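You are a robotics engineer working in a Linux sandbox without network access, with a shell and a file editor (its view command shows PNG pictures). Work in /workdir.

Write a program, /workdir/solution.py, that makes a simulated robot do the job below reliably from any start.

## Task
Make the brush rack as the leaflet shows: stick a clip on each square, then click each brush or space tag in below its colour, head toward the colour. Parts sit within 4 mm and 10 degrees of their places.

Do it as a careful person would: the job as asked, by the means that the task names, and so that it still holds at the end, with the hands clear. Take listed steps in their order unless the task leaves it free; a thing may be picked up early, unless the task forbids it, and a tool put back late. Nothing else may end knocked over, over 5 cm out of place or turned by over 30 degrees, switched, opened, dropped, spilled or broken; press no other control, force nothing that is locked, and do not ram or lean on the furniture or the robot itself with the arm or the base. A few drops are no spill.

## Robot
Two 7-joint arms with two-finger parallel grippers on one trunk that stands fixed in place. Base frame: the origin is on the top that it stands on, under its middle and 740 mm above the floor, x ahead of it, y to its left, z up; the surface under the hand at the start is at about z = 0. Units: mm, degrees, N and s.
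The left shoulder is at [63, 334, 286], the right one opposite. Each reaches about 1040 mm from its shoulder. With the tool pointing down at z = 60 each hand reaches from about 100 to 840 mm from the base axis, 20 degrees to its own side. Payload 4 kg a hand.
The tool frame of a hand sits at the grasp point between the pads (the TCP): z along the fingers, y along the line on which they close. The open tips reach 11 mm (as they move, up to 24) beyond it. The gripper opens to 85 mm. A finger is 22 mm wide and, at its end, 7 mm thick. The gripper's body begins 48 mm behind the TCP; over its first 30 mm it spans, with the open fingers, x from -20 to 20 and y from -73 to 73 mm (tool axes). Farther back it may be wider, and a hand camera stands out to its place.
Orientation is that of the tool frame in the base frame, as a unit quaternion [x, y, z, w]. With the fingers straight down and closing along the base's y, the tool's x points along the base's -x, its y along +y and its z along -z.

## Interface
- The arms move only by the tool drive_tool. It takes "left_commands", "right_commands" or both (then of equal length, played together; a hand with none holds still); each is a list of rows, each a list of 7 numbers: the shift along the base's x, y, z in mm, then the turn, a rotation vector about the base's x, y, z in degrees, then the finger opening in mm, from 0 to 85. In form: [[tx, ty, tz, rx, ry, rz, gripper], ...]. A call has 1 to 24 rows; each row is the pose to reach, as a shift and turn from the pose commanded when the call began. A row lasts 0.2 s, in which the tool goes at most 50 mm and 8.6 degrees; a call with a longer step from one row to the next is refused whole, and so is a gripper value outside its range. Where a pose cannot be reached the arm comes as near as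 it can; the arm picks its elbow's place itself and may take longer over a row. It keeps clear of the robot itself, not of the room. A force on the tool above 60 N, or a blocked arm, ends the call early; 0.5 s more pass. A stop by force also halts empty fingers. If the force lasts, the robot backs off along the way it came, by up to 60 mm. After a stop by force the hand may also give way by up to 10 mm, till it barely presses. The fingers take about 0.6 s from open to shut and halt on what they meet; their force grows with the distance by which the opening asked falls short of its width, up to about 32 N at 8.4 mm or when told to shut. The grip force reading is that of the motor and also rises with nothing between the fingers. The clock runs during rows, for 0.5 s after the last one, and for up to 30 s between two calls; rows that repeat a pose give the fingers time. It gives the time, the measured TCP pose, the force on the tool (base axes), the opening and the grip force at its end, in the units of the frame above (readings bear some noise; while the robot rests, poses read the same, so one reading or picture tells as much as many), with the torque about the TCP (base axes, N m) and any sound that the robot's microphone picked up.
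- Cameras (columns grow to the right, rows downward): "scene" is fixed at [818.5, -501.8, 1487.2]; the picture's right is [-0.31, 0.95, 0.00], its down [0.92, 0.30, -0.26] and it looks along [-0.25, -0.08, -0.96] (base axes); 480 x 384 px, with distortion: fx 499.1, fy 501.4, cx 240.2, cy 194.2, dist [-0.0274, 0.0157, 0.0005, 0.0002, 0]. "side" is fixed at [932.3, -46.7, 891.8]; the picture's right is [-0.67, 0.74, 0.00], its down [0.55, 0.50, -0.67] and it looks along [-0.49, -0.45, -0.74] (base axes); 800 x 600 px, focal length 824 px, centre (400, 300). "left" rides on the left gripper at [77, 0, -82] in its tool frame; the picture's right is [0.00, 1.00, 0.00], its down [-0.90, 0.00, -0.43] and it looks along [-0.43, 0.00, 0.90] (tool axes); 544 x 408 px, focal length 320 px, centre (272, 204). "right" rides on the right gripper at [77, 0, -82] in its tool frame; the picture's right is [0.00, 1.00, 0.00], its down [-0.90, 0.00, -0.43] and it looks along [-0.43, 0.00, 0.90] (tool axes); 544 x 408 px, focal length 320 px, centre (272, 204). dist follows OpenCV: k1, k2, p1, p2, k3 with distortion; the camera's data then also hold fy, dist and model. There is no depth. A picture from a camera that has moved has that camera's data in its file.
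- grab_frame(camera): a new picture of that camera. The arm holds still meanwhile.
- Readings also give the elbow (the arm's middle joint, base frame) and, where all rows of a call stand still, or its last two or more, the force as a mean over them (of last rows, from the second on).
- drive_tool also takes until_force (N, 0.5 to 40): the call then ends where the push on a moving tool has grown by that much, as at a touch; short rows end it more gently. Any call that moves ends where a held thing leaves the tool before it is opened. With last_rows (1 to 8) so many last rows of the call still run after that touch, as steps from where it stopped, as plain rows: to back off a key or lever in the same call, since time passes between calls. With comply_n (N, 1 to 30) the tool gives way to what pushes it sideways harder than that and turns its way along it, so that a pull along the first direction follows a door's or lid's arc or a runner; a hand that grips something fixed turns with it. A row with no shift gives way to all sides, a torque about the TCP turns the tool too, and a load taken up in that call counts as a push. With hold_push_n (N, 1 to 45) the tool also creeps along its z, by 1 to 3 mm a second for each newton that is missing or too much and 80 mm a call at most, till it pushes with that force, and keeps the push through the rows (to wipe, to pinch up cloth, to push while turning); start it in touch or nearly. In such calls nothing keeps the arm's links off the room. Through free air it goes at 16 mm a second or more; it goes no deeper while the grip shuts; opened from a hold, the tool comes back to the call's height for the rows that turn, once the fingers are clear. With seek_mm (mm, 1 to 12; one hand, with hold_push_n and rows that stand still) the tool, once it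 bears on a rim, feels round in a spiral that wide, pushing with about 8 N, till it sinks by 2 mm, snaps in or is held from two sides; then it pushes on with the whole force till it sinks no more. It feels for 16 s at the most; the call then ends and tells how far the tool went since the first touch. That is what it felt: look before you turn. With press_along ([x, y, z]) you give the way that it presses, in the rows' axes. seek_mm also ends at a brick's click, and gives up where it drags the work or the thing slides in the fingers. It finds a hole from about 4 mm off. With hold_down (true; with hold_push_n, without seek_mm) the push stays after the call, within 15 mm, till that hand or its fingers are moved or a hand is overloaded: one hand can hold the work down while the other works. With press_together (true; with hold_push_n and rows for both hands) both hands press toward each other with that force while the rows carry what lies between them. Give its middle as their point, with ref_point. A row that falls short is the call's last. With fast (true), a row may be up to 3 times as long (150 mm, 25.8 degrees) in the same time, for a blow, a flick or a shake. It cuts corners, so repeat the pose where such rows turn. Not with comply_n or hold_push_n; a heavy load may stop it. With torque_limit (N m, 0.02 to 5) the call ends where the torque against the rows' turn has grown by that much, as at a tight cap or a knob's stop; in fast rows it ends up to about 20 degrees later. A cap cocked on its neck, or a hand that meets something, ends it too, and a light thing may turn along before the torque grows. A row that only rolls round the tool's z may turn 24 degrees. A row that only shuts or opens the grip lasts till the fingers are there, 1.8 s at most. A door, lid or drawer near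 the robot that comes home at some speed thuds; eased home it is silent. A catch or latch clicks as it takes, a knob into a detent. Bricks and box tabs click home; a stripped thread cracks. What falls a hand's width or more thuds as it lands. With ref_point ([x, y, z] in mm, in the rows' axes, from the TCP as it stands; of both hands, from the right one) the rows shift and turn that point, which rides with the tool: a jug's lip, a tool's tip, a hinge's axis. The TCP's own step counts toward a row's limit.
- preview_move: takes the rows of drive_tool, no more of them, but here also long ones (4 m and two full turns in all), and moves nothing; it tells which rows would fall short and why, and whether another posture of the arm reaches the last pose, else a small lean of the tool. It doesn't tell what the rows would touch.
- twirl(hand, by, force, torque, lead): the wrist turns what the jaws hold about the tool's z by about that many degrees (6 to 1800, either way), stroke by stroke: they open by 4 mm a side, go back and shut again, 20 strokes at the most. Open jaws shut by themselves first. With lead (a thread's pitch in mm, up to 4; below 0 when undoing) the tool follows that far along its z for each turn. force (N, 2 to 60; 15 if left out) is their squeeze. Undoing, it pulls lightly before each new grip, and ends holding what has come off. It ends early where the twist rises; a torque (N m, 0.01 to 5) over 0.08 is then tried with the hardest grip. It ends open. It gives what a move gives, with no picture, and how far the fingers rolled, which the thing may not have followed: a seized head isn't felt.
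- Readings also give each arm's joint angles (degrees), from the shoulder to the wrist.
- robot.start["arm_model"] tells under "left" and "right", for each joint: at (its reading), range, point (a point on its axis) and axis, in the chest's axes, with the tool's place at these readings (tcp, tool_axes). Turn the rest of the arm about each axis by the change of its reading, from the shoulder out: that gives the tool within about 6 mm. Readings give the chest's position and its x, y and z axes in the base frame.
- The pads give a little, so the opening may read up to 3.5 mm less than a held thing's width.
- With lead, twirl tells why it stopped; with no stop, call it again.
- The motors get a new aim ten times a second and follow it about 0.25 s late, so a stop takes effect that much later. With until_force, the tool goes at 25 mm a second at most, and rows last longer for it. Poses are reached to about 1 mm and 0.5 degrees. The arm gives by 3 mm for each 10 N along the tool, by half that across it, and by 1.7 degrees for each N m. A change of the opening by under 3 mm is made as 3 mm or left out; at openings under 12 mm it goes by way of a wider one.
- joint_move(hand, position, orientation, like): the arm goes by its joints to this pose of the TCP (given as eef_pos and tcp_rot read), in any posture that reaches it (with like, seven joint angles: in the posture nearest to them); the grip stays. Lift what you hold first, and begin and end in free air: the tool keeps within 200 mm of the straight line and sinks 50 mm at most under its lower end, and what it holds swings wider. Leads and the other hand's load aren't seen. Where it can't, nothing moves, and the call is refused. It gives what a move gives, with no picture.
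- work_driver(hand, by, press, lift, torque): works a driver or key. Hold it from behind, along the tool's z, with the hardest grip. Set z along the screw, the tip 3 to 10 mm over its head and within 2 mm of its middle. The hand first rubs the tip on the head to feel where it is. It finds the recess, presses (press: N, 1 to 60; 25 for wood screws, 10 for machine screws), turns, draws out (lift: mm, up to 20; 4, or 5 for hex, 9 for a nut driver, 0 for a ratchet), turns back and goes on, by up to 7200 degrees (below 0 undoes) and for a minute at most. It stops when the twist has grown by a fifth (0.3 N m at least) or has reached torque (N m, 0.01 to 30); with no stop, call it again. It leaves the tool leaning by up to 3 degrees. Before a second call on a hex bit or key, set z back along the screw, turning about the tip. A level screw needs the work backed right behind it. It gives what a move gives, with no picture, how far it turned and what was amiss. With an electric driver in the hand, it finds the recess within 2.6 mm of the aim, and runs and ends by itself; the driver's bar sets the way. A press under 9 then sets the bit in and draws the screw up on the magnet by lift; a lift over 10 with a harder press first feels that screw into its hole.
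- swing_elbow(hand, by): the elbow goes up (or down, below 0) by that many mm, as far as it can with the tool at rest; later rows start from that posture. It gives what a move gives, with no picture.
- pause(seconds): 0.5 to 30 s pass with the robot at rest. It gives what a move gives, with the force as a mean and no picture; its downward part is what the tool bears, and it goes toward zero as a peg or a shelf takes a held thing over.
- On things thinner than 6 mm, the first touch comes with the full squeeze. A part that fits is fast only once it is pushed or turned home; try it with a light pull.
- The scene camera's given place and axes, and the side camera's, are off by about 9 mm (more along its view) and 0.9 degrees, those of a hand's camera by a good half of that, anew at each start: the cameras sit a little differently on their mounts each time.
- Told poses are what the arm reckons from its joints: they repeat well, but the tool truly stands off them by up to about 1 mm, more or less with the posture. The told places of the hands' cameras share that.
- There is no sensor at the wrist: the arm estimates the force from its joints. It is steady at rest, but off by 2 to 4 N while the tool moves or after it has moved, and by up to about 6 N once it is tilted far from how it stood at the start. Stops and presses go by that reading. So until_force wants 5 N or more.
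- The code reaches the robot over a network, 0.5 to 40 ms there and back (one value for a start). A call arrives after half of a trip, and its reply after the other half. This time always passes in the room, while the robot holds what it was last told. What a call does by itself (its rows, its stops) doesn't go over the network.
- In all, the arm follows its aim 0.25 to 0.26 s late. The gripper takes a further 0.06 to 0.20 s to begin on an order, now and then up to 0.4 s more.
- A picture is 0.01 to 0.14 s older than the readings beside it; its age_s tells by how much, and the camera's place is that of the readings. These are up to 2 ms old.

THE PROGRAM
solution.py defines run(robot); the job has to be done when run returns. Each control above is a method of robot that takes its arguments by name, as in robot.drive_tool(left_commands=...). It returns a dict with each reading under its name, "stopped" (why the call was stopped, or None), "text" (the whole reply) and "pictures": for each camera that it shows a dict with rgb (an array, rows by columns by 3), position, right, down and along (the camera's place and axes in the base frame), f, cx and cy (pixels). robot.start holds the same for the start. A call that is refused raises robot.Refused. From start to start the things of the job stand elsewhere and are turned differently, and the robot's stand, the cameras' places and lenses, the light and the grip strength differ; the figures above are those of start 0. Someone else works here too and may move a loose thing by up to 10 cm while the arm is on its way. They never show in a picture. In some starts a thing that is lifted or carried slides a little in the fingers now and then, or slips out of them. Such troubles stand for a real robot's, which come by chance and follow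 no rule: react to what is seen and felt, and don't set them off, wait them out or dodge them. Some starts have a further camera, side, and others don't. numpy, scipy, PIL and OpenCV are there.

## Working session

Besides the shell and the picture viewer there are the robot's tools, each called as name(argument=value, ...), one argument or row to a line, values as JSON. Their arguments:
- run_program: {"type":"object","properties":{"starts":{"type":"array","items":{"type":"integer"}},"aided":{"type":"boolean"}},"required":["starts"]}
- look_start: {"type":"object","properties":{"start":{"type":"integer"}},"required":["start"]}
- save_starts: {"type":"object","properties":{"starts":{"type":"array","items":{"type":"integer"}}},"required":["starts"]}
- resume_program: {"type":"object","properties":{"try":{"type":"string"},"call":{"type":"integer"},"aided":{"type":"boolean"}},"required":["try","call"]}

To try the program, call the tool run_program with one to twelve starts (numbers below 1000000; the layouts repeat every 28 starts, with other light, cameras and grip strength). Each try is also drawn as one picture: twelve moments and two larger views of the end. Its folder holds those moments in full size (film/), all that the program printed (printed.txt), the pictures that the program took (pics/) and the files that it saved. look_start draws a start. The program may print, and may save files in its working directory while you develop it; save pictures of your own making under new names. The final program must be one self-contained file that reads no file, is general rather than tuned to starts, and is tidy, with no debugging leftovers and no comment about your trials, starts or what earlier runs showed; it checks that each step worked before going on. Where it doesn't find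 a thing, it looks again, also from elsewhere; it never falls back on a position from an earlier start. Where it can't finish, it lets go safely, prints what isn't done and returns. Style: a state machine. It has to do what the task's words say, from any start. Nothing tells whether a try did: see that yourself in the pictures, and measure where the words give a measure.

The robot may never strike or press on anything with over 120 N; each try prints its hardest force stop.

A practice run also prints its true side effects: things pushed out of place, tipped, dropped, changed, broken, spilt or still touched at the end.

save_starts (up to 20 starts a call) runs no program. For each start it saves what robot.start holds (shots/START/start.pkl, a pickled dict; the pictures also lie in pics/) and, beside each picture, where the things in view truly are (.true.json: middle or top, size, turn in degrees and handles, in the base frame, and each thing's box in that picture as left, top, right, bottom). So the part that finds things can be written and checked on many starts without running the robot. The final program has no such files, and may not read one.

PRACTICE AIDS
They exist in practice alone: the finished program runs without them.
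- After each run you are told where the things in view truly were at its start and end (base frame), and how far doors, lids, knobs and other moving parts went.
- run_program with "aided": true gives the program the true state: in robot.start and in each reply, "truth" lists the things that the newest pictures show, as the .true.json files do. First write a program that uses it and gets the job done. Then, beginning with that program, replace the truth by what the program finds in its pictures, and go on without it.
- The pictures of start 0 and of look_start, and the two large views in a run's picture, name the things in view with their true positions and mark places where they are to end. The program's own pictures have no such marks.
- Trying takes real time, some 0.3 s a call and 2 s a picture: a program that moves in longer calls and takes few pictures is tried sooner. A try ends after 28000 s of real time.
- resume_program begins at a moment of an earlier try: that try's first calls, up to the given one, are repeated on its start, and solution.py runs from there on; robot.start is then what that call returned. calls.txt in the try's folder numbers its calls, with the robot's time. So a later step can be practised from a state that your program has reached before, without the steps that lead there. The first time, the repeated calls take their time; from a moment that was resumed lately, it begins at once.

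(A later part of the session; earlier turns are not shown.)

```bash
cd /workdir && cat src/c_parts.py src/d_arm.py
```

```text
# ---------------------------------------------------------------- the parts

# A part's origin is the point of its underside that belongs on the middle of its square, and its axes then lie
# along the frame's: x runs from head to tail, or along a clip's channel.

@dataclass(eq=False)
class Shape:
    """Convex pieces as (points, layer from below, shade); two pieces of one shade show no edge between them."""
    name: str
    pieces: list

    @cached_property
    def points(self):
        return np.vstack([piece[0] for piece in self.pieces])

    @cached_property
    def cloud(self):
        """Points all through the shape, about 3 mm apart."""
        chords = np.vstack([self.points] + [np.linspace(points[:, None], points[None], 9).reshape(-1, 3)
                                            for points, _, _ in self.pieces])
        return chords[np.unique(np.round(chords / 3) @ (1, 1e3, 1e6), return_index=True)[1]]

    @cached_property
    def middle(self):
        return np.array([(self.points[:, 0].min() + self.points[:, 0].max()) / 2, 0, 6])


def ring(middle, first, second):
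    around = np.linspace(0, 2 * np.pi, 20, endpoint=False)[:, None]
    return np.array(middle) + np.cos(around) * first + np.sin(around) * second


def stem(*sections):
    """Ovals (x, half width, half height) round the axis of a handle."""
    return np.vstack([ring((x, 0, AXIS_Z), Y * wide, Z * high) for x, wide, high in sections])


def stack(x, *sections):
    """Level ovals (z, half length, half width) over one another."""
    return np.vstack([ring((x, 0, z), X * long, Y * wide) for z, long, wide in sections])


def prong(*corners):
    return np.array([(x, y, z) for x in (-5, 5) for y, z in corners], float)


PLAIN, COLOURED = 0, 1
AXIS_Z = 5.5
CLIP = Shape("clip", [(box((-11, 11), (-11, 11), (1.2, 2.5)), 0, 1)] + [
    (piece * [1, side, 1], 1, 3 + side) for side in (-1, 1) for piece in (
        prong((4, 2.5), (6.6, 2.5), (4, 8.5), (6.6, 8.5)), prong((4, 8.5), (6.6, 8.5), (6.1, 13.7), (7, 13.5)))])
BRUSH = Shape("brush", [
    (stem((92.6, 1.5, 1), (91, 3.8, 2.4), (87.7, 5.5, 3.4), (77.7, 8.4, 5.2), (67.7, 9.7, 6), (57.7, 10.1, 6.2),
          (47.7, 9.6, 5.9), (37.7, 8.2, 5.2), (27.7, 6, 4)), 0, COLOURED),
    (stem((27.7, 6, 4), (17.7, 4.2, 3.1)), 0, COLOURED),
    (stem((17.7, 4.2, 3.1), (5, 3.4, 2.6)), 0, COLOURED),
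    (stem((5, 3.4, 2.6), (-24, 3.4, 2.6)), 0, COLOURED),
    (stack(-38.7, (0, 7, 4.5), (2.5, 14.5, 9.3), (5.3, 18, 12), (8.6, 17.4, 11.5)), 0, COLOURED),
    (np.vstack([box((39.3, 83), (-3.6, 3.6), (9.5,)), box((50, 68), (-3.6, 3.6), (10.5,))]), 1, PLAIN),
    (stack(-38.7, (8.6, 16.7, 11), (18.7, 18, 12.1)), 1, PLAIN),
    (stack(-38.7, (18.7, 18, 12.1), (20.8, 16.6, 11.2), (24, 7, 4.5)), 2, COLOURED)])
TAG = Shape("space tag", [
    (np.vstack([box((12.7, 56), (-11.2, 11.2), (1, 10)), box((13.7, 55), (-10.2, 10.2), (0, 11))]), 0, COLOURED),
    (box((-15, 14), (-3.4, 3.4), (3.3, 7.8)), 0, COLOURED),
    (stack(-21, (0, 8.6, 8.6), (8.4, 8.6, 8.6)), 0, COLOURED),
    (box((17.2, 51.7), (-7.7, 7.7), (11,)), 1, PLAIN)])


class Drawing:
    """A shape as one view would show it."""
    FINE, MARGIN = 2, 10

    def __init__(self, shape, pose, view):
        self.shape, self.view = shape, view
        self.pixels = [view.project(pose(piece[0])) for piece in shape.pieces]
        everything, size = np.vstack(self.pixels), np.array(view.shape[::-1])
        self.low = np.clip(everything.min(0) - self.MARGIN, 0, size - 2).astype(int)
        self.high = np.clip(everything.max(0) + self.MARGIN, self.low + 1, size).astype(int)
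        self.shades = np.array([PLAIN] + [piece[2] for piece in shape.pieces])
        self.labels = np.zeros((self.high - self.low)[::-1] * self.FINE, np.uint8)
        eye = pose.inverse()(view.camera.p)
        above = np.sign(eye[2] - AXIS_Z)
        order = [(above * layer, -np.linalg.norm(points.mean(0) - eye)) for points, layer, _ in shape.pieces]
        for i in sorted(range(len(order)), key=order.__getitem__):
            fill(self.labels, self._fine(self.pixels[i]), i + 1)

    def _fine(self, pixels):
        return (pixels - self.low + 0.5) * self.FINE - 0.5

    def _label(self, pixels):
        at = np.clip(np.round(self._fine(pixels)), 0, np.array(self.labels.shape[::-1]) - 1).astype(int)
        return self.labels[at[:, 1], at[:, 0]]

    def crop(self, image):
        return image[self.low[1]:self.high[1], self.low[0]:self.high[0]]

    @property
    def shading(self):
        return self.shades[self.labels[::self.FINE, ::self.FINE]]

    def edges(self):
        """Points of the shape on its visible edges, with the picture's normals toward the lower shade."""
        rows = []
        for i, ((points, _, _), pixels) in enumerate(zip(self.shape.pieces, self.pixels)):
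            hull = cv2.convexHull(pixels.astype(np.float32), returnPoints=False)[:, 0]
            corners = np.hstack([points, pixels])[hull]
            sides = np.roll(corners, -1, 0) - corners
            ends = np.concatenate([[0], np.cumsum(np.linalg.norm(sides[:, 3:], axis=1))])
            along = np.interp(np.arange(1, ends[-1], max(2.5, ends[-1] / 150)), ends, np.arange(len(ends)))
            side = np.minimum(along.astype(int), len(hull) - 1)
            rows.append(np.hstack([corners[side] + sides[side] * (along - side)[:, None],
                                   unit(sides[side][:, [4, 3]] * [1, -1]), np.full((len(side), 1), i + 1)]))
        points, pixels, normals, label = np.hsplit(np.vstack(rows), [3, 5, 7])
        if not len(points):
            return points, normals
        inner, outer = self._label(pixels - normals * 0.8), self._label(pixels + normals * 1.3)
        drop = np.sign(self.shades[inner] - self.shades[outer])
        seen = (inner == label[:, 0]) & (drop != 0) & (sample(self.view.clear, pixels) > 0.99)
        return points[seen], (normals * drop[:, None])[seen]


def edge_matches(shape, pose, views, response, reach):
    matches = []
    for view in views:
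        points, normals = Drawing(shape, pose, view).edges()
        if len(points):
            matches.append(seek(view, pose, points, normals, response(view), reach))
    return matches


def refine(shape, pose, views, response, reaches, spread):
    for reach in reaches:
        pose = adjust(pose, edge_matches(shape, pose, views, response, reach), spread, max(0.7, reach / 4))
    return pose


def any_edge(view):
    """Response to a change of brightness or colour along the normal, less the change across it."""
    def response(pixels, normals):
        xx, xy, yy = np.moveaxis(sample(view.structure, pixels), -1, 0)
        u, v = normals[:, None, 0], normals[:, None, 1]
        along = np.maximum(xx * u * u + 2 * xy * u * v + yy * v * v, 0)
        return soften(np.sqrt(along) - np.sqrt(np.maximum(xx + yy - along, 0)), 0.04)
    return response


def colour_edge(colour):
    return lambda view: falling(view.tint(colour), 0.2)


# ---------------------------------------------------------------- finding the parts

ANY_WAY = (10, 10, 5, 12, 12, 12)


@dataclass
class Sighting:
    shape: Shape
    pose: Pose
    score: float
    colour: int = None  # the slot whose colour it has; None for a clip

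    @property
    def middle(self):
        return self.pose(self.shape.middle)

    @property
    def cloud(self):
        return self.pose(self.shape.cloud)


def resting(shape, rotation, middle, level):
    """The shape so turned, with its middle over this point and its lowest point on this level."""
    lowest = (shape.points @ rotation[2]).min()
    return Pose(rotation, flat(middle - rotation @ shape.middle) + Z * (level - min(lowest, 0)))


def settle(shape, pose, views, response):
    """Lays a pose that is all but flat on the table, mat or board quite flat on it."""
    level = min((TABLE_Z, MAT_Z, BOARD_Z), key=lambda z: abs(z - pose.p[2]))
    laid = resting(shape, turn(Z * heading(pose.R @ X)), pose(shape.middle), level)
    laid.p[2] = level
    if pose.tilt > 7 or abs(pose(shape.points * X)[:, 2] - level).max() > 2.5:
        return pose
    return refine(shape, laid, views, response, (2, 2), ON_THE_LEVEL)


def overlap(shape, pose, views, colour):
    """How well the shape's coloured patches cover those in the pictures, from 0 to 1; pale glare counts little."""
    both, either = 0, 1
    for view in views:
        drawing = Drawing(shape, pose, view)
        covered = drawing.labels[::Drawing.FINE, ::Drawing.FINE] > 0
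        near = cv2.dilate(covered.astype(np.uint8), np.ones((17, 17), np.uint8)) * drawing.crop(view.clear) > 0
        drawn, tint = drawing.shading[near] == COLOURED, drawing.crop(view.tint(colour))[near]
        seen, pale = tint > 0.55, (tint > 0.2) & (tint <= 0.55)
        both += np.sum(drawn & seen)
        either += np.sum(np.select([~covered[near], pale], [0.5 * seen, 0.2], drawn | seen))
    return both / either


def colour_score(shape, pose, views, colour):
    """How well a brush or tag in this pose explains the pictures by its patches and its edges: about 0.9 at best."""
    on_edge = [m.weights * (abs(m.misses(pose)) < 1.2) for m in edge_matches(shape, pose, views, colour_edge(colour), 2)]
    return 0.75 * overlap(shape, pose, views, colour) + 0.4 * np.mean(np.concatenate(on_edge or [[0]]))


def colour_streaks(view, colour, swatch, level):
    """Middle, direction and length of each long patch of this colour, other than its swatch."""
    mask = ((view.tint(colour) > 0.62) & (view.clear > 0)).astype(np.uint8)
    fill(mask, view.project(swatch), 0)
    count, labels = cv2.connectedComponents(cv2.dilate(cv2.medianBlur(mask, 3), np.ones((11, 11), np.uint8)))
    streaks = []
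    for label in np.flatnonzero(np.bincount(labels[mask > 0], minlength=count)[1:] > 120) + 1:
        points = view.ground(np.argwhere((labels == label) & (mask > 0))[:, ::-1], level + AXIS_Z)
        mean = points.mean(0)
        direction = np.linalg.eigh(np.cov(points.T))[1][:, 2]
        low, high = np.percentile((points - mean) @ direction, (0.3, 99.7))
        if 45 < high - low < 230:
            streaks.append((mean + direction * (low + high) / 2, direction, high - low))
    return streaks


def fit_coloured(views, colour, streak, rolls):
    """The brush or tag that best explains a streak."""
    middle, direction, length = streak
    response, tries = colour_edge(colour), []
    shapes = [shape for shape, fits in ((BRUSH, length > 90), (TAG, length < 125)) if fits]
    spread = ANY_WAY if len(views) > 1 else (10, 10, 0.3, 1, 1, 12)
    for shape, end, roll in product(shapes, (0, 180), rolls):
        pose = resting(shape, turn(Z * (heading(direction) + end)) @ turn(X * roll), middle, middle[2] - AXIS_Z)
        pose = refine(shape, pose, views, response, (16, 8, 4, 4, 3, 2), spread)
        tries.append(Sighting(shape, pose, colour_score(shape, pose, views, colour)))
    best = max(tries, key=lambda s: s.score)
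    return Sighting(best.shape, settle(best.shape, best.pose, views, response), best.score)


def median_blur(image, size, low, high):
    coded = np.clip((image - low) * 255 / (high - low), 0, 255).astype(np.uint8)
    planes = [cv2.medianBlur(plane, size) for plane in cv2.split(coded)]
    return low + cv2.merge(planes).astype(np.float32) * (high - low) / 255


def clip_spots(view):
    """Colourless patches as large as a clip that stand out all round, each with how clearly it does."""
    centre = view.ground(view.middle, MAT_Z + 3)
    steps = np.arange(-330, 331, 2.0)
    grid = centre + np.dstack(np.meshgrid(steps, steps, 0.0))
    pixels = view.project(grid)
    clear, light, chroma = (sample(image, pixels) for image in (view.clear, view.light, view.chroma))
    near_light, far_light = (median_blur(light, size, 3, 5.6) for size in (9, 5))
    near_chroma, far_chroma = (median_blur(chroma, size, -0.3, 0.3) for size in (9, 5))
    contrasts = []
    for step in np.round(ring((0, 0, 0), X * 10, Y * 10)[:, :2]).astype(int):
        darker = near_light - np.roll(far_light, step, (0, 1))
        other = np.linalg.norm(np.roll(far_chroma, step, (0, 1)) - near_chroma, axis=-1)
        contrasts.append(np.maximum(darker, 2.2 * other))
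    stained = cv2.dilate(np.linalg.norm(chroma, axis=-1), cv2.getStructuringElement(cv2.MORPH_ELLIPSE, (9, 9)))
    score = np.maximum(np.sort(contrasts, 0)[3] - np.maximum(stained - 0.12, 0) * 3, 0)
    score = cv2.GaussianBlur(score, (0, 0), 1.5) * (near_light > np.log(75)) * ndimage.minimum_filter(clear, 9)
    peaks = (score == ndimage.maximum_filter(score, 13)) & (score > 0.06)
    return list(zip(grid[peaks], score[peaks]))


def stances(tilt, step, period=360):
    return [turn(Z * yaw) @ turn(tilt) for yaw in range(0, period, step)]


UPRIGHT = stances((0, 0, 0), 10, 180)
ASLANT = [rotation for way in range(0, 180, 45) for rotation in stances(turn(Z * way) @ X * 22, 15)]
FALLEN = stances(X * 107, 15) + stances(Y * 117, 15) + stances(X * 180, 15, 180)


def sharpness(view, pixels, normals):
    """By how much more of an edge there is at these pixels than just beside them."""
    strength = [any_edge(view)(pixels + step * normals[:, None], normals) for step in (-3, 3, -0.6, 0, 0.6)]
    return np.max(strength[2:], 0) - np.mean(strength[:2], 0)


def clip_score(pose, views, length=32):
    """How sharply the pictures show at least this length of a clip's edges, less any colour on it: 0.5 at best."""
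    def score(view):
        drawing = Drawing(CLIP, pose, view)
        points, normals = drawing.edges()
        covered = drawing.shading != PLAIN
        if not len(points) or not covered.any():
            return 0
        total = sharpness(view, view.project(pose(points))[:, None], normals).sum()
        stain = 2 * max(drawing.crop(view.saturation)[covered].mean() - 0.08, 0)
        return total / max(len(points), length * view.scale(pose.p)) - stain
    return np.mean([score(view) for view in views])


def scan_clip(view, rotations, near, places):
    """For each of these rotations, how well a clip's edges match with the clip at each of these places."""
    shifts = view.project(places + Z * 5) - view.project(near + Z * 5)
    reach = int(min(abs(shifts).max(), 150)) + 2
    half = reach + int(22 * view.scale(near))
    corner = np.round(view.project(near + Z * 5)) - half
    window = corner + np.mgrid[:2 * half + 1, :2 * half + 1][::-1].transpose(1, 2, 0)
    maps = []
    for normal in ring((0, 0, 0), X, Y)[:10, :2]:
        strength = sharpness(view, window, np.tile(np.float32(normal), (len(window), 1)))
        maps.append(cv2.dilate(strength * sample(view.clear, window), np.ones((3, 3), np.uint8)))
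    scores = []
    for rotation in rotations:
        pose = resting(CLIP, rotation, near, near[2])
        points, normals = Drawing(CLIP, pose, view).edges()
        total = np.zeros((2 * reach + 1, 2 * reach + 1), np.float32)
        starts = np.clip(np.round(view.project(pose(points)) - corner) - reach, 0, 2 * (half - reach)).astype(int)
        for (u, v), way in zip(starts, np.round(heading(normals.T) / 18).astype(int) % 10):
            total += maps[way][v:v + len(total), u:u + len(total)]
        scores.append((sample(total, shifts + reach) - 0.15 * len(points)) / view.scale(near))
    return np.array(scores)


def fit_clip(views, near, radius, levels, rotations=UPRIGHT + ASLANT + FALLEN):
    """The clip that best explains the edges within this radius."""
    near, steps = flat(near) + Z * np.mean(levels), np.arange(-radius, radius + 0.1, 0.7)
    places = flat(near) + box(steps, steps, levels)
    scores = sum(scan_clip(view, rotations, near, places) for view in views)
    spread = (3, 3, 3, 8, 8, 8) if len(views) > 1 else (3, 3, 0.2, 1, 1, 8)
    tries = []
    for i in np.argsort(-scores.max(1))[:8]:
        place = places[scores[i].argmax()]
        pose = resting(CLIP, rotations[i], place, place[2])
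        tries.append(refine(CLIP, pose, views, any_edge, (3, 2, 1.5, 1.5), spread))
    best = max(tries, key=lambda pose: clip_score(pose, views, 60))
    return Sighting(CLIP, settle(CLIP, best, views, any_edge), clip_score(best, views))


# ---------------------------------------------------------------- the arm

DOWN = turn(X * 180)  # fingers straight down, the camera on the side toward +x
CAMERA_DOWN = -25.5  # the lean at which the camera looks straight down
SAFE_Z = 60.0  # the hand and its load travel above this
WIDE_OPEN = 85.0
ROW_SHIFT, ROW_TURN, ROWS_A_CALL = 42.0, 8.0, 24
TOUCH_FORCE = 7.0
PRESS_STEP = 2.0
JOINT_RANGES = np.array([(-130, 80), (-60, 100), (0, 0), (17, 143), (-80, 80), (12, 110), (-160, 160)])
# The hand's links, body, wrist and camera, in the tool frame.
HAND = np.vstack([box((-19, 19), (-50, -25, 25, 50), (-33,)), box((-14, 14), (-67, 67), (-85,)),
                  ring((0, 0, -80), X * 39, Y * 39)[::2], box((60, 100), (-38, 0, 38), (-78, -130))])


class Mishap(Exception):
    """A step didn't go as it should."""


def fingertips(opening):
    outer = opening / 2 + 7
    return box((-11, 0, 11), (-outer, 7 - outer, outer - 7, outer), (tip_depth(opening),))


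def line(start, goal, pace):
    """Poses on the straight way to the goal, at most this far apart."""
    shift, rotation = goal.p - start.p, turn_vector(goal.R @ start.R.T)
    count = 1 + int(max(np.linalg.norm(shift) / pace, np.linalg.norm(rotation) / ROW_TURN))
    return [start.moved(shift * i / count, rotation * i / count) for i in range(1, count + 1)]


class Arm:
    """The right arm with its gripper and camera. It keeps track of the pose that is commanded."""

    def __init__(self, robot):
        self.robot, self.reply, self.optics = robot, robot.start, Optics()
        model = robot.start["arm_model"]["right"]
        chest = Pose(np.array(robot.start["chest axes"], float).T, np.array(robot.start["chest position"], float))
        joints = chest([*model["point"], model["tcp"]])
        self.shoulder = flat(joints[0]) + Z * joints[1][2]
        self.upper_arm, self.forearm, self.hand = np.linalg.norm(np.diff(joints[1::2], axis=0), axis=1)
        self.pose, self.opening = self.measured, WIDE_OPEN
        self.load = None  # the points of a held part, in the tool frame
        self.snapped = False  # whether a clip was heard to snap
        self.leaflet = None
        self.caution = 0.0  # more room that is kept from the leaflet once the arm has touched something
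        self.missed = []  # poses that the arm was sent to in vain

    @property
    def measured(self):
        rotation = Rotation.from_quat(self.reply["right_tcp_rot"]).as_matrix()
        return Pose(rotation, np.array(self.reply["right_eef_pos"], float))

    @property
    def width(self):
        return self.reply["right_gripper_width"]

    @property
    def holding(self):
        return self.load is not None and self.width > 3

    # ---- planning

    def attitude(self, point, side, lean, spin):
        """The tool's rotation over this point, by its lean to the side and inward and its spin."""
        return turn(Z * heading(point - self.shoulder)) @ turn((side, lean, 0)) @ turn(Z * spin) @ DOWN

    def posture(self, pose):
        """The joint angles that give this pose with the elbow up."""
        wrist = pose(-Z * self.hand) - self.shoulder
        upper, fore, far = self.upper_arm, self.forearm, np.linalg.norm(wrist)
        bent = np.arccos(np.clip((far ** 2 - upper ** 2 - fore ** 2) / (2 * upper * fore), -1, 1))
        lowered = angle(wrist, Z) - heading((upper + fore * np.cos(bent), fore * np.sin(bent)))
        hand = (turn(Z * heading(wrist)) @ turn(Y * (lowered + np.degrees(bent)))).T @ pose.R
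        return np.array([heading(wrist), lowered, 0, np.degrees(bent),
                         -heading(hand @ Z), angle(hand @ Z, Z), heading(Z @ hand)])

    def limbs(self, joints):
        """The poses of upper arm, forearm and tool in this posture; the z of each runs along it."""
        upper = Pose(turn(Z * joints[0]) @ turn(Y * joints[1]), self.shoulder)
        fore = upper @ Pose(turn(Y * joints[3]), Z * self.upper_arm)
        hand = fore @ Pose(turn(-Z * joints[4]) @ turn(Y * joints[5]), Z * self.forearm)
        return upper, fore, hand @ level_pose(Z * self.hand, 180 - joints[6])

    def leaflet_room(self, joints):
        """How much room to spare there is between the arm in this posture and the leaflet."""
        upper, fore, tool = self.limbs(joints)
        along = np.linspace(50, self.upper_arm, 24)
        cores = [(upper(along[:, None] * Z - Y * 20), np.interp(along, (90, 150), (51, 62))),
                 (fore(np.linspace(0, Z * self.forearm, 12)), 70),
                 (tool(np.linspace(-Z * self.hand, -Z * 130, 8)), 65), (tool(HAND), 18)]
        return min(np.min(leaflet_distance(self.leaflet, points) - radius) for points, radius in cores)

    def nearly_reaches(self, pose):
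        joints = self.posture(pose)
        return np.allclose(joints, np.clip(joints, *JOINT_RANGES.T), atol=5)

    def reaches(self, pose):
        """Whether the joints stay well within their ranges, and the arm clear of its column and the leaflet."""
        joints = self.posture(pose)
        return (np.array_equal(joints, np.clip(joints, *JOINT_RANGES.T))
                and apart(pose(-Z * self.hand), self.shoulder) > 130 and apart(pose(HAND), self.shoulder).min() > 75
                and (not self.leaflet or self.leaflet_room(joints) > self.caution)
                and not any(pose.near(other, 25, 12) for other in self.missed))

    def lift(self, pose, opening):
        """How far the hand and its load in this pose are below the height for travel."""
        points = [fingertips(opening)] if self.load is None else [fingertips(self.width), self.load]
        return max(SAFE_Z - pose(np.vstack([HAND, *points]))[:, 2].min(), 0)

    def lifted(self, pose):
        return pose.moved(Z * self.lift(pose, self.opening))

    def way(self, start, goal, depth=4):
        """Poses up to the goal between which the joints can run evenly, with the hand neither sagging nor straying."""
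        swept = [self.limbs(joints)[2] for joints in np.linspace(self.posture(start), self.posture(goal), 7)[1:-1]]
        stray = flat(swept[2].p - (start.p + goal.p) / 2)
        fine = (np.linalg.norm(stray) < 35 and start.near(goal, np.inf, 130)
                and all(self.lift(pose, self.opening) < 5 and self.reaches(pose) for pose in swept))
        for height, share in product(range(20, 200, 30), (1, 0.5, 0)) if depth and not fine else ():
            via = self.lifted(swept[2]).moved(Z * height - stray * share)
            if self.reaches(via):
                return self.way(start, via, depth - 1) + self.way(via, goal, depth - 1)
        return [goal]

    # ---- moving

    def arrived(self, reply, goal):
        """Takes in the reply to a move; tells whether the move got to its goal."""
        self.reply, text = reply, reply["text"]
        self.snapped |= any("heard" in row and "snap" in row for row in text.splitlines())
        if "leant on" in text:
            self.caution = 10.0
        cut_short = reply["stopped"] or "out of reach" in text
        self.pose = self.measured if cut_short else goal
        if self.load is not None and not self.holding:
            raise Mishap("the part slipped out of the fingers")
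        return not cut_short

    def drive(self, path, **options):
        """Follows these poses, a row each; tells whether it got to the last."""
        for first in range(0, len(path), ROWS_A_CALL):
            poses = path[first:first + ROWS_A_CALL]
            rows = [[*(pose.p - self.pose.p), *turn_vector(pose.R @ self.pose.R.T), self.opening] for pose in poses]
            if not self.arrived(self.robot.drive_tool(right_commands=np.array(rows).tolist(), **options), poses[-1]):
                return False
        return True

    def rise(self, opening=0):
        """Straight up, gently at first, to the height for travel with the present opening or this one."""
        for _ in range(3):
            height = max(self.lift(self.pose, self.opening), self.lift(self.pose, opening))
            if height < 1.5:
                return
            clear = self.pose.moved(Z * np.clip(height - 15, 0, 14))
            self.drive(line(self.pose, clear, 5) + line(clear, self.pose.moved(Z * height), 25))

    def travel(self, goal, opening):
        """Goes to this pose, or to above it if it lies lower than is safe."""
        self.rise(opening)
        if opening != self.opening:
            self.grip(opening)
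        for pose in self.way(self.pose, self.lifted(goal)):
            try:
                reply = self.robot.joint_move(hand="right", position=pose.p.tolist(), like=self.posture(pose).tolist(),
                                              orientation=Rotation.from_matrix(pose.R).as_quat().tolist())
            except self.robot.Refused:
                reply = None
            if not reply or not self.arrived(reply, pose):
                self.missed.append(pose)
                raise Mishap("the arm didn't get where it was sent")

    def lower(self, goal):
        """Goes straight to this pose, slowly at last, unless it touches something; gives the way that is left."""
        slow = goal.moved(unit(self.pose.p - goal.p) * min(14, np.linalg.norm(self.pose.p - goal.p)))
        self.drive(line(self.pose, slow, 5) + line(slow, goal, 1.8), until_force=TOUCH_FORCE)
        return np.linalg.norm(self.pose.p - goal.p)

    def grip(self, opening):
        if opening > 0:
            self.load = None
        self.opening = opening
        self.drive([self.pose] * 2)

    def let_go(self):
        """Opens and rises; a finger that lies under the part is first drawn out flat, so as not to tip it."""
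        self.grip(self.width + 10)
        if abs(self.pose.R[2, 1]) > 0.3:
            self.drive(line(self.pose, self.pose.moved(self.pose.R @ Z * (-30, -30, -10)), 3))
        self.rise()

    def press(self, force, enough=lambda: False):
        """Pushes down from just over a thing, a little at a time; tells whether the force was reached."""
        unloaded = self.reply["right_contact_force"][2]
        for _ in range(int((8 + 0.6 * force) / PRESS_STEP)):
            self.drive([self.pose.moved(-Z * PRESS_STEP)])
            if enough() or self.reply["right_contact_force"][2] - unloaded > force:
                return True
        return False

    def view(self):
        return View(self.robot.grab_frame(camera="right")["pictures"]["right"], self.optics, self.width)
```

```bash
cd /workdir && cat src/e_bench.py src/f_plan.py
```

```text
# ---------------------------------------------------------------- what lies on the bench

BODY_CLEARANCE = 8.0
WORK_AREA = (-260, -540), (330, 540)  # in the frame's axes
GROUND_STEP = 5.0
GROUND = np.dstack(np.meshgrid(np.arange(-120, 211, GROUND_STEP), np.arange(-420, 421, GROUND_STEP), 0.0))
ALL_ROLLS = (0, 45, -45, 90, -90, 135, -135, 180)
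LIKELY = {CLIP: 0.28, BRUSH: 0.3, TAG: 0.3}  # scores from afar that are worth a close look
CLEAR = {CLIP: 0.36, BRUSH: 0.45, TAG: 0.45}  # scores from afar that leave little doubt
CONFIRMED = {CLIP: 0.27, BRUSH: 0.55, TAG: 0.55}  # scores from close by
STILL_THERE = {CLIP: 0.23, BRUSH: 0.4, TAG: 0.3}  # scores of a known part, which may catch the light


class Bench:
    """What is known of the frame, the parts and the free room round them."""

    def __init__(self, frame, colours, leaflet):
        self.frame, self.colours, self.leaflet = frame, colours, leaflet
        self.home = frame  # the mat stays where it is if the frame is pushed
        self.leads = []  # where loose parts seem to lie
        self.doubts = []  # where a part was sought or gripped in vain
        self.fitted = {}  # (slot, colour) -> the part that is fast there, in the frame's axes
        self.ground = frame(GROUND) + Z * (MAT_Z - BOARD_Z)
        self.bare = np.zeros(GROUND.shape[:2], bool)

    def may_hold(self, place):
        """Whether a part can lie at this place."""
        local = self.home.inverse()(place)[:2]
        return np.array_equal(local, np.clip(local, *WORK_AREA)) and leaflet_distance(self.leaflet, place) > 8

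    def streaks(self, view, colour, level):
        swatch = self.frame(SWATCHES[colour] + box((-1, 1), (-1, 1), (0,)) * (SWATCH_HALF + 2))
        found = colour_streaks(view, self.colours[colour], swatch, level)
        return [streak for streak in found if self.may_hold(streak[0])]

    def note(self, view):
        """Takes in what a picture from high up shows."""
        pixels = view.project(self.ground)
        grey = sample(cv2.GaussianBlur(view.saturation, (0, 0), 2), pixels) < 0.2
        self.bare = np.where(sample(view.clear, pixels) > 0.99, grey, self.bare)
        for place, contrast in clip_spots(view):
            if self.may_hold(place):
                lead = fit_clip([view], place, 5, (MAT_Z,), UPRIGHT)
                self.add(replace(lead, score=lead.score + contrast / 2))
        for colour in range(SLOTS):
            for streak in self.streaks(view, colour, MAT_Z) if (colour, colour) not in self.fitted else ():
                self.add(replace(fit_coloured([view], self.colours[colour], streak, (0, 90, -90, 180)), colour=colour))

    def comb(self, views, point):
        """Seeks clips patch by patch round this point: one that has fallen over is as grey as the mat."""
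        steps = np.arange(-160, 161, 40)
        for place in flat(point) + box(steps, steps, (MAT_Z,)):
            if self.may_hold(place) and all(view.shows(place).all() for view in views):
                levels = (BOARD_Z, RIM_Z) if within(self.frame, place, BOARD_HALF) else (TABLE_Z, MAT_Z, BOARD_Z)
                self.add(fit_clip(views, place, 21, levels, UPRIGHT + FALLEN))

    def add(self, lead):
        """Keeps the best of the leads that may be one thing."""
        if lead.score < 0.8 * LIKELY[lead.shape]:
            return
        spread = 16 if lead.shape is CLIP else 50
        lead.score *= 0.7 ** sum(d.colour == lead.colour and apart(d.middle, lead.middle) < 12 for d in self.doubts)
        same = [other for other in self.leads + self.fast()
                if other.colour == lead.colour and apart(other.middle, lead.middle) < spread]
        if all(lead.score > other.score for other in same):
            self.leads = [other for other in self.leads if not any(other is s for s in same)] + [lead]

    def forget(self, part):
        """Drops the leads that this part accounts for."""
        def is_it(lead):
            same_colour = part.colour is not None and lead.colour == part.colour
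            return same_colour or np.mean(cKDTree(flat(part.cloud)).query(flat(lead.cloud))[0] < 6) > 0.6

        self.leads = [lead for lead in self.leads if not is_it(lead)]

    def fast(self):
        return [replace(part, pose=self.frame @ part.pose, score=np.inf) for part in self.fitted.values()]

    def best_lead(self, colour):
        """A part that has strayed onto the rack is in the way, so it comes first."""
        def urgency(lead):
            return lead.score + (lead.score > LIKELY[lead.shape] and within(self.frame, lead.middle, BOARD_HALF))
        return max((lead for lead in self.leads if lead.colour == colour), key=urgency, default=None)

    def examine(self, views, lead):
        """The part near this lead as close pictures show it, or None."""
        on_rack = within(self.frame, lead.middle, FRAME_HALF)
        if lead.colour is None:
            found = [fit_clip(views, lead.middle, 12, (17, 20, 23, 27, 31) if on_rack else (0, 2, 4, 6, 8))]
        else:
            found = [fit_coloured(views, self.colours[lead.colour], streak, ALL_ROLLS) for view in views
                     for streak in self.streaks(view, lead.colour, BOARD_Z + 8 if on_rack else MAT_Z)
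                     if apart(streak[0], lead.middle) < 70]
        found = [replace(part, colour=lead.colour) for part in found if part.score > CONFIRMED[part.shape]]
        return max(found, key=lambda part: part.score, default=None)

    def follow(self, views, part, spread):
        """The part fitted to these pictures, starting from where it is thought to be; None if it isn't there."""
        if part.colour is None:
            pose = refine(CLIP, part.pose, views, any_edge, (4, 3, 2, 2), spread)
            score = clip_score(pose, views)
        else:
            colour = self.colours[part.colour]
            pose = refine(part.shape, part.pose, views, colour_edge(colour), (14, 8, 4, 3, 2), spread)
            score = colour_score(part.shape, pose, views, colour)
        return replace(part, pose=pose, score=score) if score > STILL_THERE[part.shape] else None

    def obstacles(self, scores):
        things = [lead for lead in self.leads + self.fast() if lead.score > scores[lead.shape]]
        return np.vstack([np.zeros((0, 3))] + [thing.cloud for thing in things])

    def level(self, points, views, least):
        """The height of the surface under these points."""
        on_mat = np.any([sample(v.saturation, v.project(flat(points) + Z * MAT_Z)) < 0.2 for v in views], 0)
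        return np.select([within(self.frame, points, BOARD_HALF - 1), within(self.frame, points, FRAME_HALF + 1),
                          on_mat], [BOARD_Z, RIM_Z, MAT_Z], least)

    def headroom(self, tool, obstacles):
        """How far the hand's body stays above the mat, the frame and these points."""
        body = tool(HAND)
        body = body[body[:, 2] < body[:, 2].min() + 40]
        floor = np.where(within(self.frame, body, FRAME_HALF + 25), RIM_Z, MAT_Z)
        under = np.where(apart(body[:, None], obstacles) < 30, obstacles[:, 2], 0).max(1, initial=0)
        return np.min(body[:, 2] - np.maximum(floor, under))

    def free_room(self):
        """A function that tells how far points lie inside the bare, free part of the mat."""
        def cells(points):
            return (self.home.inverse()(points) - GROUND[0, 0])[..., :2] / GROUND_STEP

        free = ndimage.binary_closing(self.bare, np.ones((9, 9))) & ~within(self.frame, self.ground, FRAME_HALF)
        columns, rows = np.clip(cells(self.obstacles(LIKELY)) + 0.5, 0, np.array(free.shape[::-1]) - 1).astype(int).T
        free[rows, columns] = free[[0, -1]] = free[:, [0, -1]] = False
        room = ndimage.distance_transform_edt(free).astype(np.float32) * GROUND_STEP
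        return lambda points: sample(room, cells(points))


# ---------------------------------------------------------------- gripping and putting down

@dataclass
class Hold:
    """Where a part can be pinched: the fingertips best pass the point by bite, and must pass it by least."""
    point: tuple
    axis: np.ndarray
    width: float
    bite: float
    least: float
    cost: float


# Only the first hold of each shape suits the rack; the others serve to fetch a part that lies badly.
HOLDS = {
    CLIP: [Hold((0, 0, 9), X, 10, 4.4, -1, 0), Hold((0, 0, 9), Y, 13.5, 4.4, -1, 6),
           Hold((0, 0, 1.3), X, 22, 3, 1, 10), Hold((0, 0, 1.3), Y, 22, 3, 1, 10)],
    BRUSH: [Hold((47.7, 0, AXIS_Z), Y, 19.5, 4.2, 1.8, 0), Hold((-38.7, 0, 10), Y, 24, 6, -1, 15),
            Hold((47.7, 0, AXIS_Z), Z, 12, 6, 1.5, 5), Hold((-38.7, 0, 12), Z, 24, 6, 1, 20),
            Hold((-38.7, 0, 15), X, 36, 4, 0, 30)],
    TAG: [Hold((34, 0, AXIS_Z), Y, 22.4, 4, -1, 0), Hold((-21, 0, 4.2), Y, 17.2, 2.8, -0.5, 25),
          Hold((34, 0, AXIS_Z), Z, 11, 4, -4, 5), *(Hold((34.3, y, AXIS_Z), X, 43.3, 0, -1.8, 20) for y in (-7.3, 7.3))]}
SYMMETRIES = {CLIP: (0, 180), BRUSH: (0,), TAG: (0,)}
TIP_CLEARANCE = 1.2
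PLAYS = (12, 5)  # how much wider than the part the fingers open: as a rule, and where room is short
RELEASE_LEANS = (55, 45, 35, 25, 15)
DETOUR_COST, HOPELESS_COST = 25, 280


@dataclass
class Grasp:
    shape: Shape
    hold: Hold
    tool: Pose
    opening: float
    held: Pose  # the part in the tool frame, once the fingers have squared it up
    direct: bool = False  # good enough to go straight to the rack

    def likeness(self, other):
        """1 if both take a part that lies the same way up by the same hold, 2 if from the same side as well."""
        same_way_up = angle(Z @ self.tool.R @ self.held.R, Z @ other.tool.R @ other.held.R) < 25
        return (self.hold is other.hold and same_way_up) * (1 + self.held.near(other.held, 12, 20))

    @property
    def hover(self):
        """Drawn back along the fingers to the height for travel."""
        forward = self.tool.R @ Z
        return self.tool.moved(forward * (SAFE_Z - self.tool(fingertips(self.opening))[:, 2].min()) / forward[2])


def squared_up(held, hold):
    """Closing fingers turn the hold's axis onto theirs and push its point between them."""
    axis = held.R @ hold.axis
    rotation = turn(swing(axis, Y * np.sign(axis[1]))) @ held.R
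    return Pose(rotation, held(hold.point) * (1, 0, 1) - rotation @ hold.point)


def placing(arm, grasp, target):
    """The tool's pose that brings the held part to the target with the wrist least wound up, or None."""
    tools = [target @ level_pose((0, 0, 0), yaw) @ grasp.held.inverse() for yaw in SYMMETRIES[grasp.shape]]
    return min(filter(arm.reaches, tools), key=lambda tool: abs(arm.posture(tool)[6]), default=None)


def righting(grasp):
    """The tool's pose over the origin that lets the part go on the mat as upright and low as may be, with its cost."""
    upright = grasp.held.R.T
    lean, roll = swing(-Z, upright @ Z), heading((-upright[2, 2], upright[1, 2]))
    rotations = [turn(-unit(lean) * max(np.linalg.norm(lean) - limit, 0)) @ upright for limit in RELEASE_LEANS]
    rotations += [turn(X * (np.clip(roll, -limit, limit) - roll)) @ upright for limit in RELEASE_LEANS]
    options = []
    for rotation in rotations:
        tool = Pose(rotation, np.zeros(3))
        part, leaning = tool @ grasp.held, angle(rotation @ Z, -Z)
        height = MAT_Z - min(part(grasp.shape.points)[:, 2].min(), part.p[2],
                             tool(fingertips(grasp.hold.width + 10))[:, 2].min() - TIP_CLEARANCE,
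                             tool(HAND)[:, 2].min() - BODY_CLEARANCE - 1)
        middle = part(grasp.shape.middle)
        fall = height + middle[2] - grasp.shape.middle[2] - MAT_Z
        finger_under = max(abs(rotation[2, 1]) - 0.3, 0)
        cost = 2 * max(part.tilt - 8, 0) + 0.5 * fall + 3 * max(fall - 8, 0) + 0.1 * leaning + 100 * finger_under
        if leaning < max(RELEASE_LEANS) + 1:
            options.append((tool.moved(Z * height - flat(middle)), cost))
    return min(options, key=lambda option: option[1])


def attitudes(part):
    """Ways to set the fingers on a part, as (cost, hold, the tool's rotation, its pitch), the plainest first."""
    ways = []
    for hold in HOLDS[part.shape]:
        axis = part.pose.R @ hold.axis
        for flip, twist, roll in product((0, 180), (0, -15, 15, -30, 30), range(-35, 36, 5)):
            rolled = turn(Z * (heading(axis) + 90 + flip + twist)) @ DOWN @ turn(X * roll)
            askew = np.degrees(np.arccos(min(abs(axis @ rolled @ Y), 1)))
            for pitch in range(-55, 56, 5) if askew < 36 else ():
                cost = hold.cost + askew * max(0.8, hold.width / 22) + 0.4 * np.hypot(roll, pitch)
                ways.append((cost, hold, rolled @ turn(Y * pitch), pitch))
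    return sorted(ways, key=lambda way: way[0])


def fit_fingers(part, hold, rotation, pitch, play, obstacles, level):
    """The deepest grasp in this attitude that touches nothing else, with a cost for what its bite lacks."""
    axis, point = part.pose.R @ hold.axis @ rotation, part.pose(hold.point)
    opening = hold.width / abs(axis[1]) + 22 * abs(axis[0] / axis[1]) + play
    tips = Pose(rotation, point + rotation @ X * np.clip(pitch / 2, -7.5, 7.5))
    own, others = squared_up(tips.inverse() @ part.pose, hold)(part.shape.cloud), tips.inverse()(obstacles)
    in_the_way = np.vstack([own[abs(own[:, 1]) > hold.width / 2 + 1.5], others])
    in_the_way = in_the_way[np.all(abs(in_the_way[:, :2]) < (12.5, opening / 2 + 9), 1)]
    corners = tips(flat(fingertips(opening)))
    uneven = hold.width / 2 * abs(axis[2])
    bite = min(hold.bite + uneven, in_the_way[:, 2].min(initial=np.inf) - 1.5,
               np.min(corners[:, 2] - level(corners) - TIP_CLEARANCE) / -rotation[2, 2])
    tool = tips.moved(rotation @ Z * (bite - tip_depth(hold.width)))
    cost = 5 * (hold.bite + uneven - bite) + 30 * max(hold.least + uneven - bite, 0) + 1.5 * (max(PLAYS) - play)
    return Grasp(part.shape, hold, tool, opening, squared_up(tool.inverse() @ part.pose, hold)), cost


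def plan_grasp(arm, bench, part, views, target, fruitless):
    """The best way to take this part that isn't like the fruitless ones, or None."""
    around = bench.obstacles(CLEAR)
    obstacles = np.vstack([around, bench.frame(RIM)])
    obstacles = obstacles[apart(obstacles, part.middle) < 130]
    level = partial(bench.level, views=views, least=MAT_Z if part.cloud[:, 2].min() > MAT_Z - 3 else TABLE_Z)
    best, lowest = None, np.inf
    for cost, hold, rotation, pitch in attitudes(part):
        if cost >= lowest:
            break
        if not arm.nearly_reaches(Pose(rotation, part.pose(hold.point) - rotation @ Z * 20)):
            continue
        grasp, lack = min((fit_fingers(part, hold, rotation, pitch, play, obstacles, level) for play in PLAYS),
                          key=lambda fit: fit[1])
        poses = grasp.tool, grasp.hover, grasp.tool.moved(Z * SAFE_Z)
        if cost + lack > min(lowest, HOPELESS_COST) or not all(map(arm.reaches, poses)):
            continue
        headroom = bench.headroom(grasp.tool, np.vstack([around, part.cloud]))
        if headroom < BODY_CLEARANCE:
            continue
        grasp.direct = cost + part.pose.tilt < 1 and lack < 5 and placing(arm, grasp, target) is not None
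        cost += lack + max(2 * BODY_CLEARANCE - headroom, 0) + 0.02 * abs(arm.posture(grasp.tool)[6])
        cost += 0 if grasp.direct else DETOUR_COST + righting(grasp)[1]
        cost += 12 * sum(map(grasp.likeness, fruitless))
        if cost < lowest:
            best, lowest = grasp, cost
    return best


def plan_berth(arm, bench, grasp):
    """The tool's pose for laying the held part on the mat, where it has room and can be taken well; or None."""
    over_origin, _ = righting(grasp)
    outline = np.vstack([grasp.held(grasp.shape.cloud[::12]), fingertips(grasp.hold.width + 24) - Z * 20])
    places, room = flat(bench.ground[::2, ::2].reshape(-1, 3)), bench.free_room()
    places = places[(abs(apart(places, arm.shoulder) - 490) < 160) & (room(places) > 15)]
    obstacles, options = bench.obstacles(LIKELY), []
    for yaw in range(0, 360, 15) if len(places) else ():
        tool = level_pose((0, 0, 0), yaw) @ over_origin
        outward = unit(flat(places - arm.shoulder)) @ (tool @ grasp.held).R @ X
        merit = (np.minimum(room(places[:, None] + tool(outline)).min(1), 30) + 8 * np.minimum(outward + 0.5, 0)
                 - 0.01 * apart(places, arm.pose.p) - 0.01 * angle(tool.R @ X, arm.pose.R @ X))
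        options += zip(merit, [tool] * len(places), places)
    for _, tool, place in sorted(options, key=lambda option: -option[0]):
        tool = tool.moved(place)
        if arm.reaches(tool) and arm.reaches(arm.lifted(tool)) and bench.headroom(tool, obstacles) > BODY_CLEARANCE:
            return tool
    return None
```

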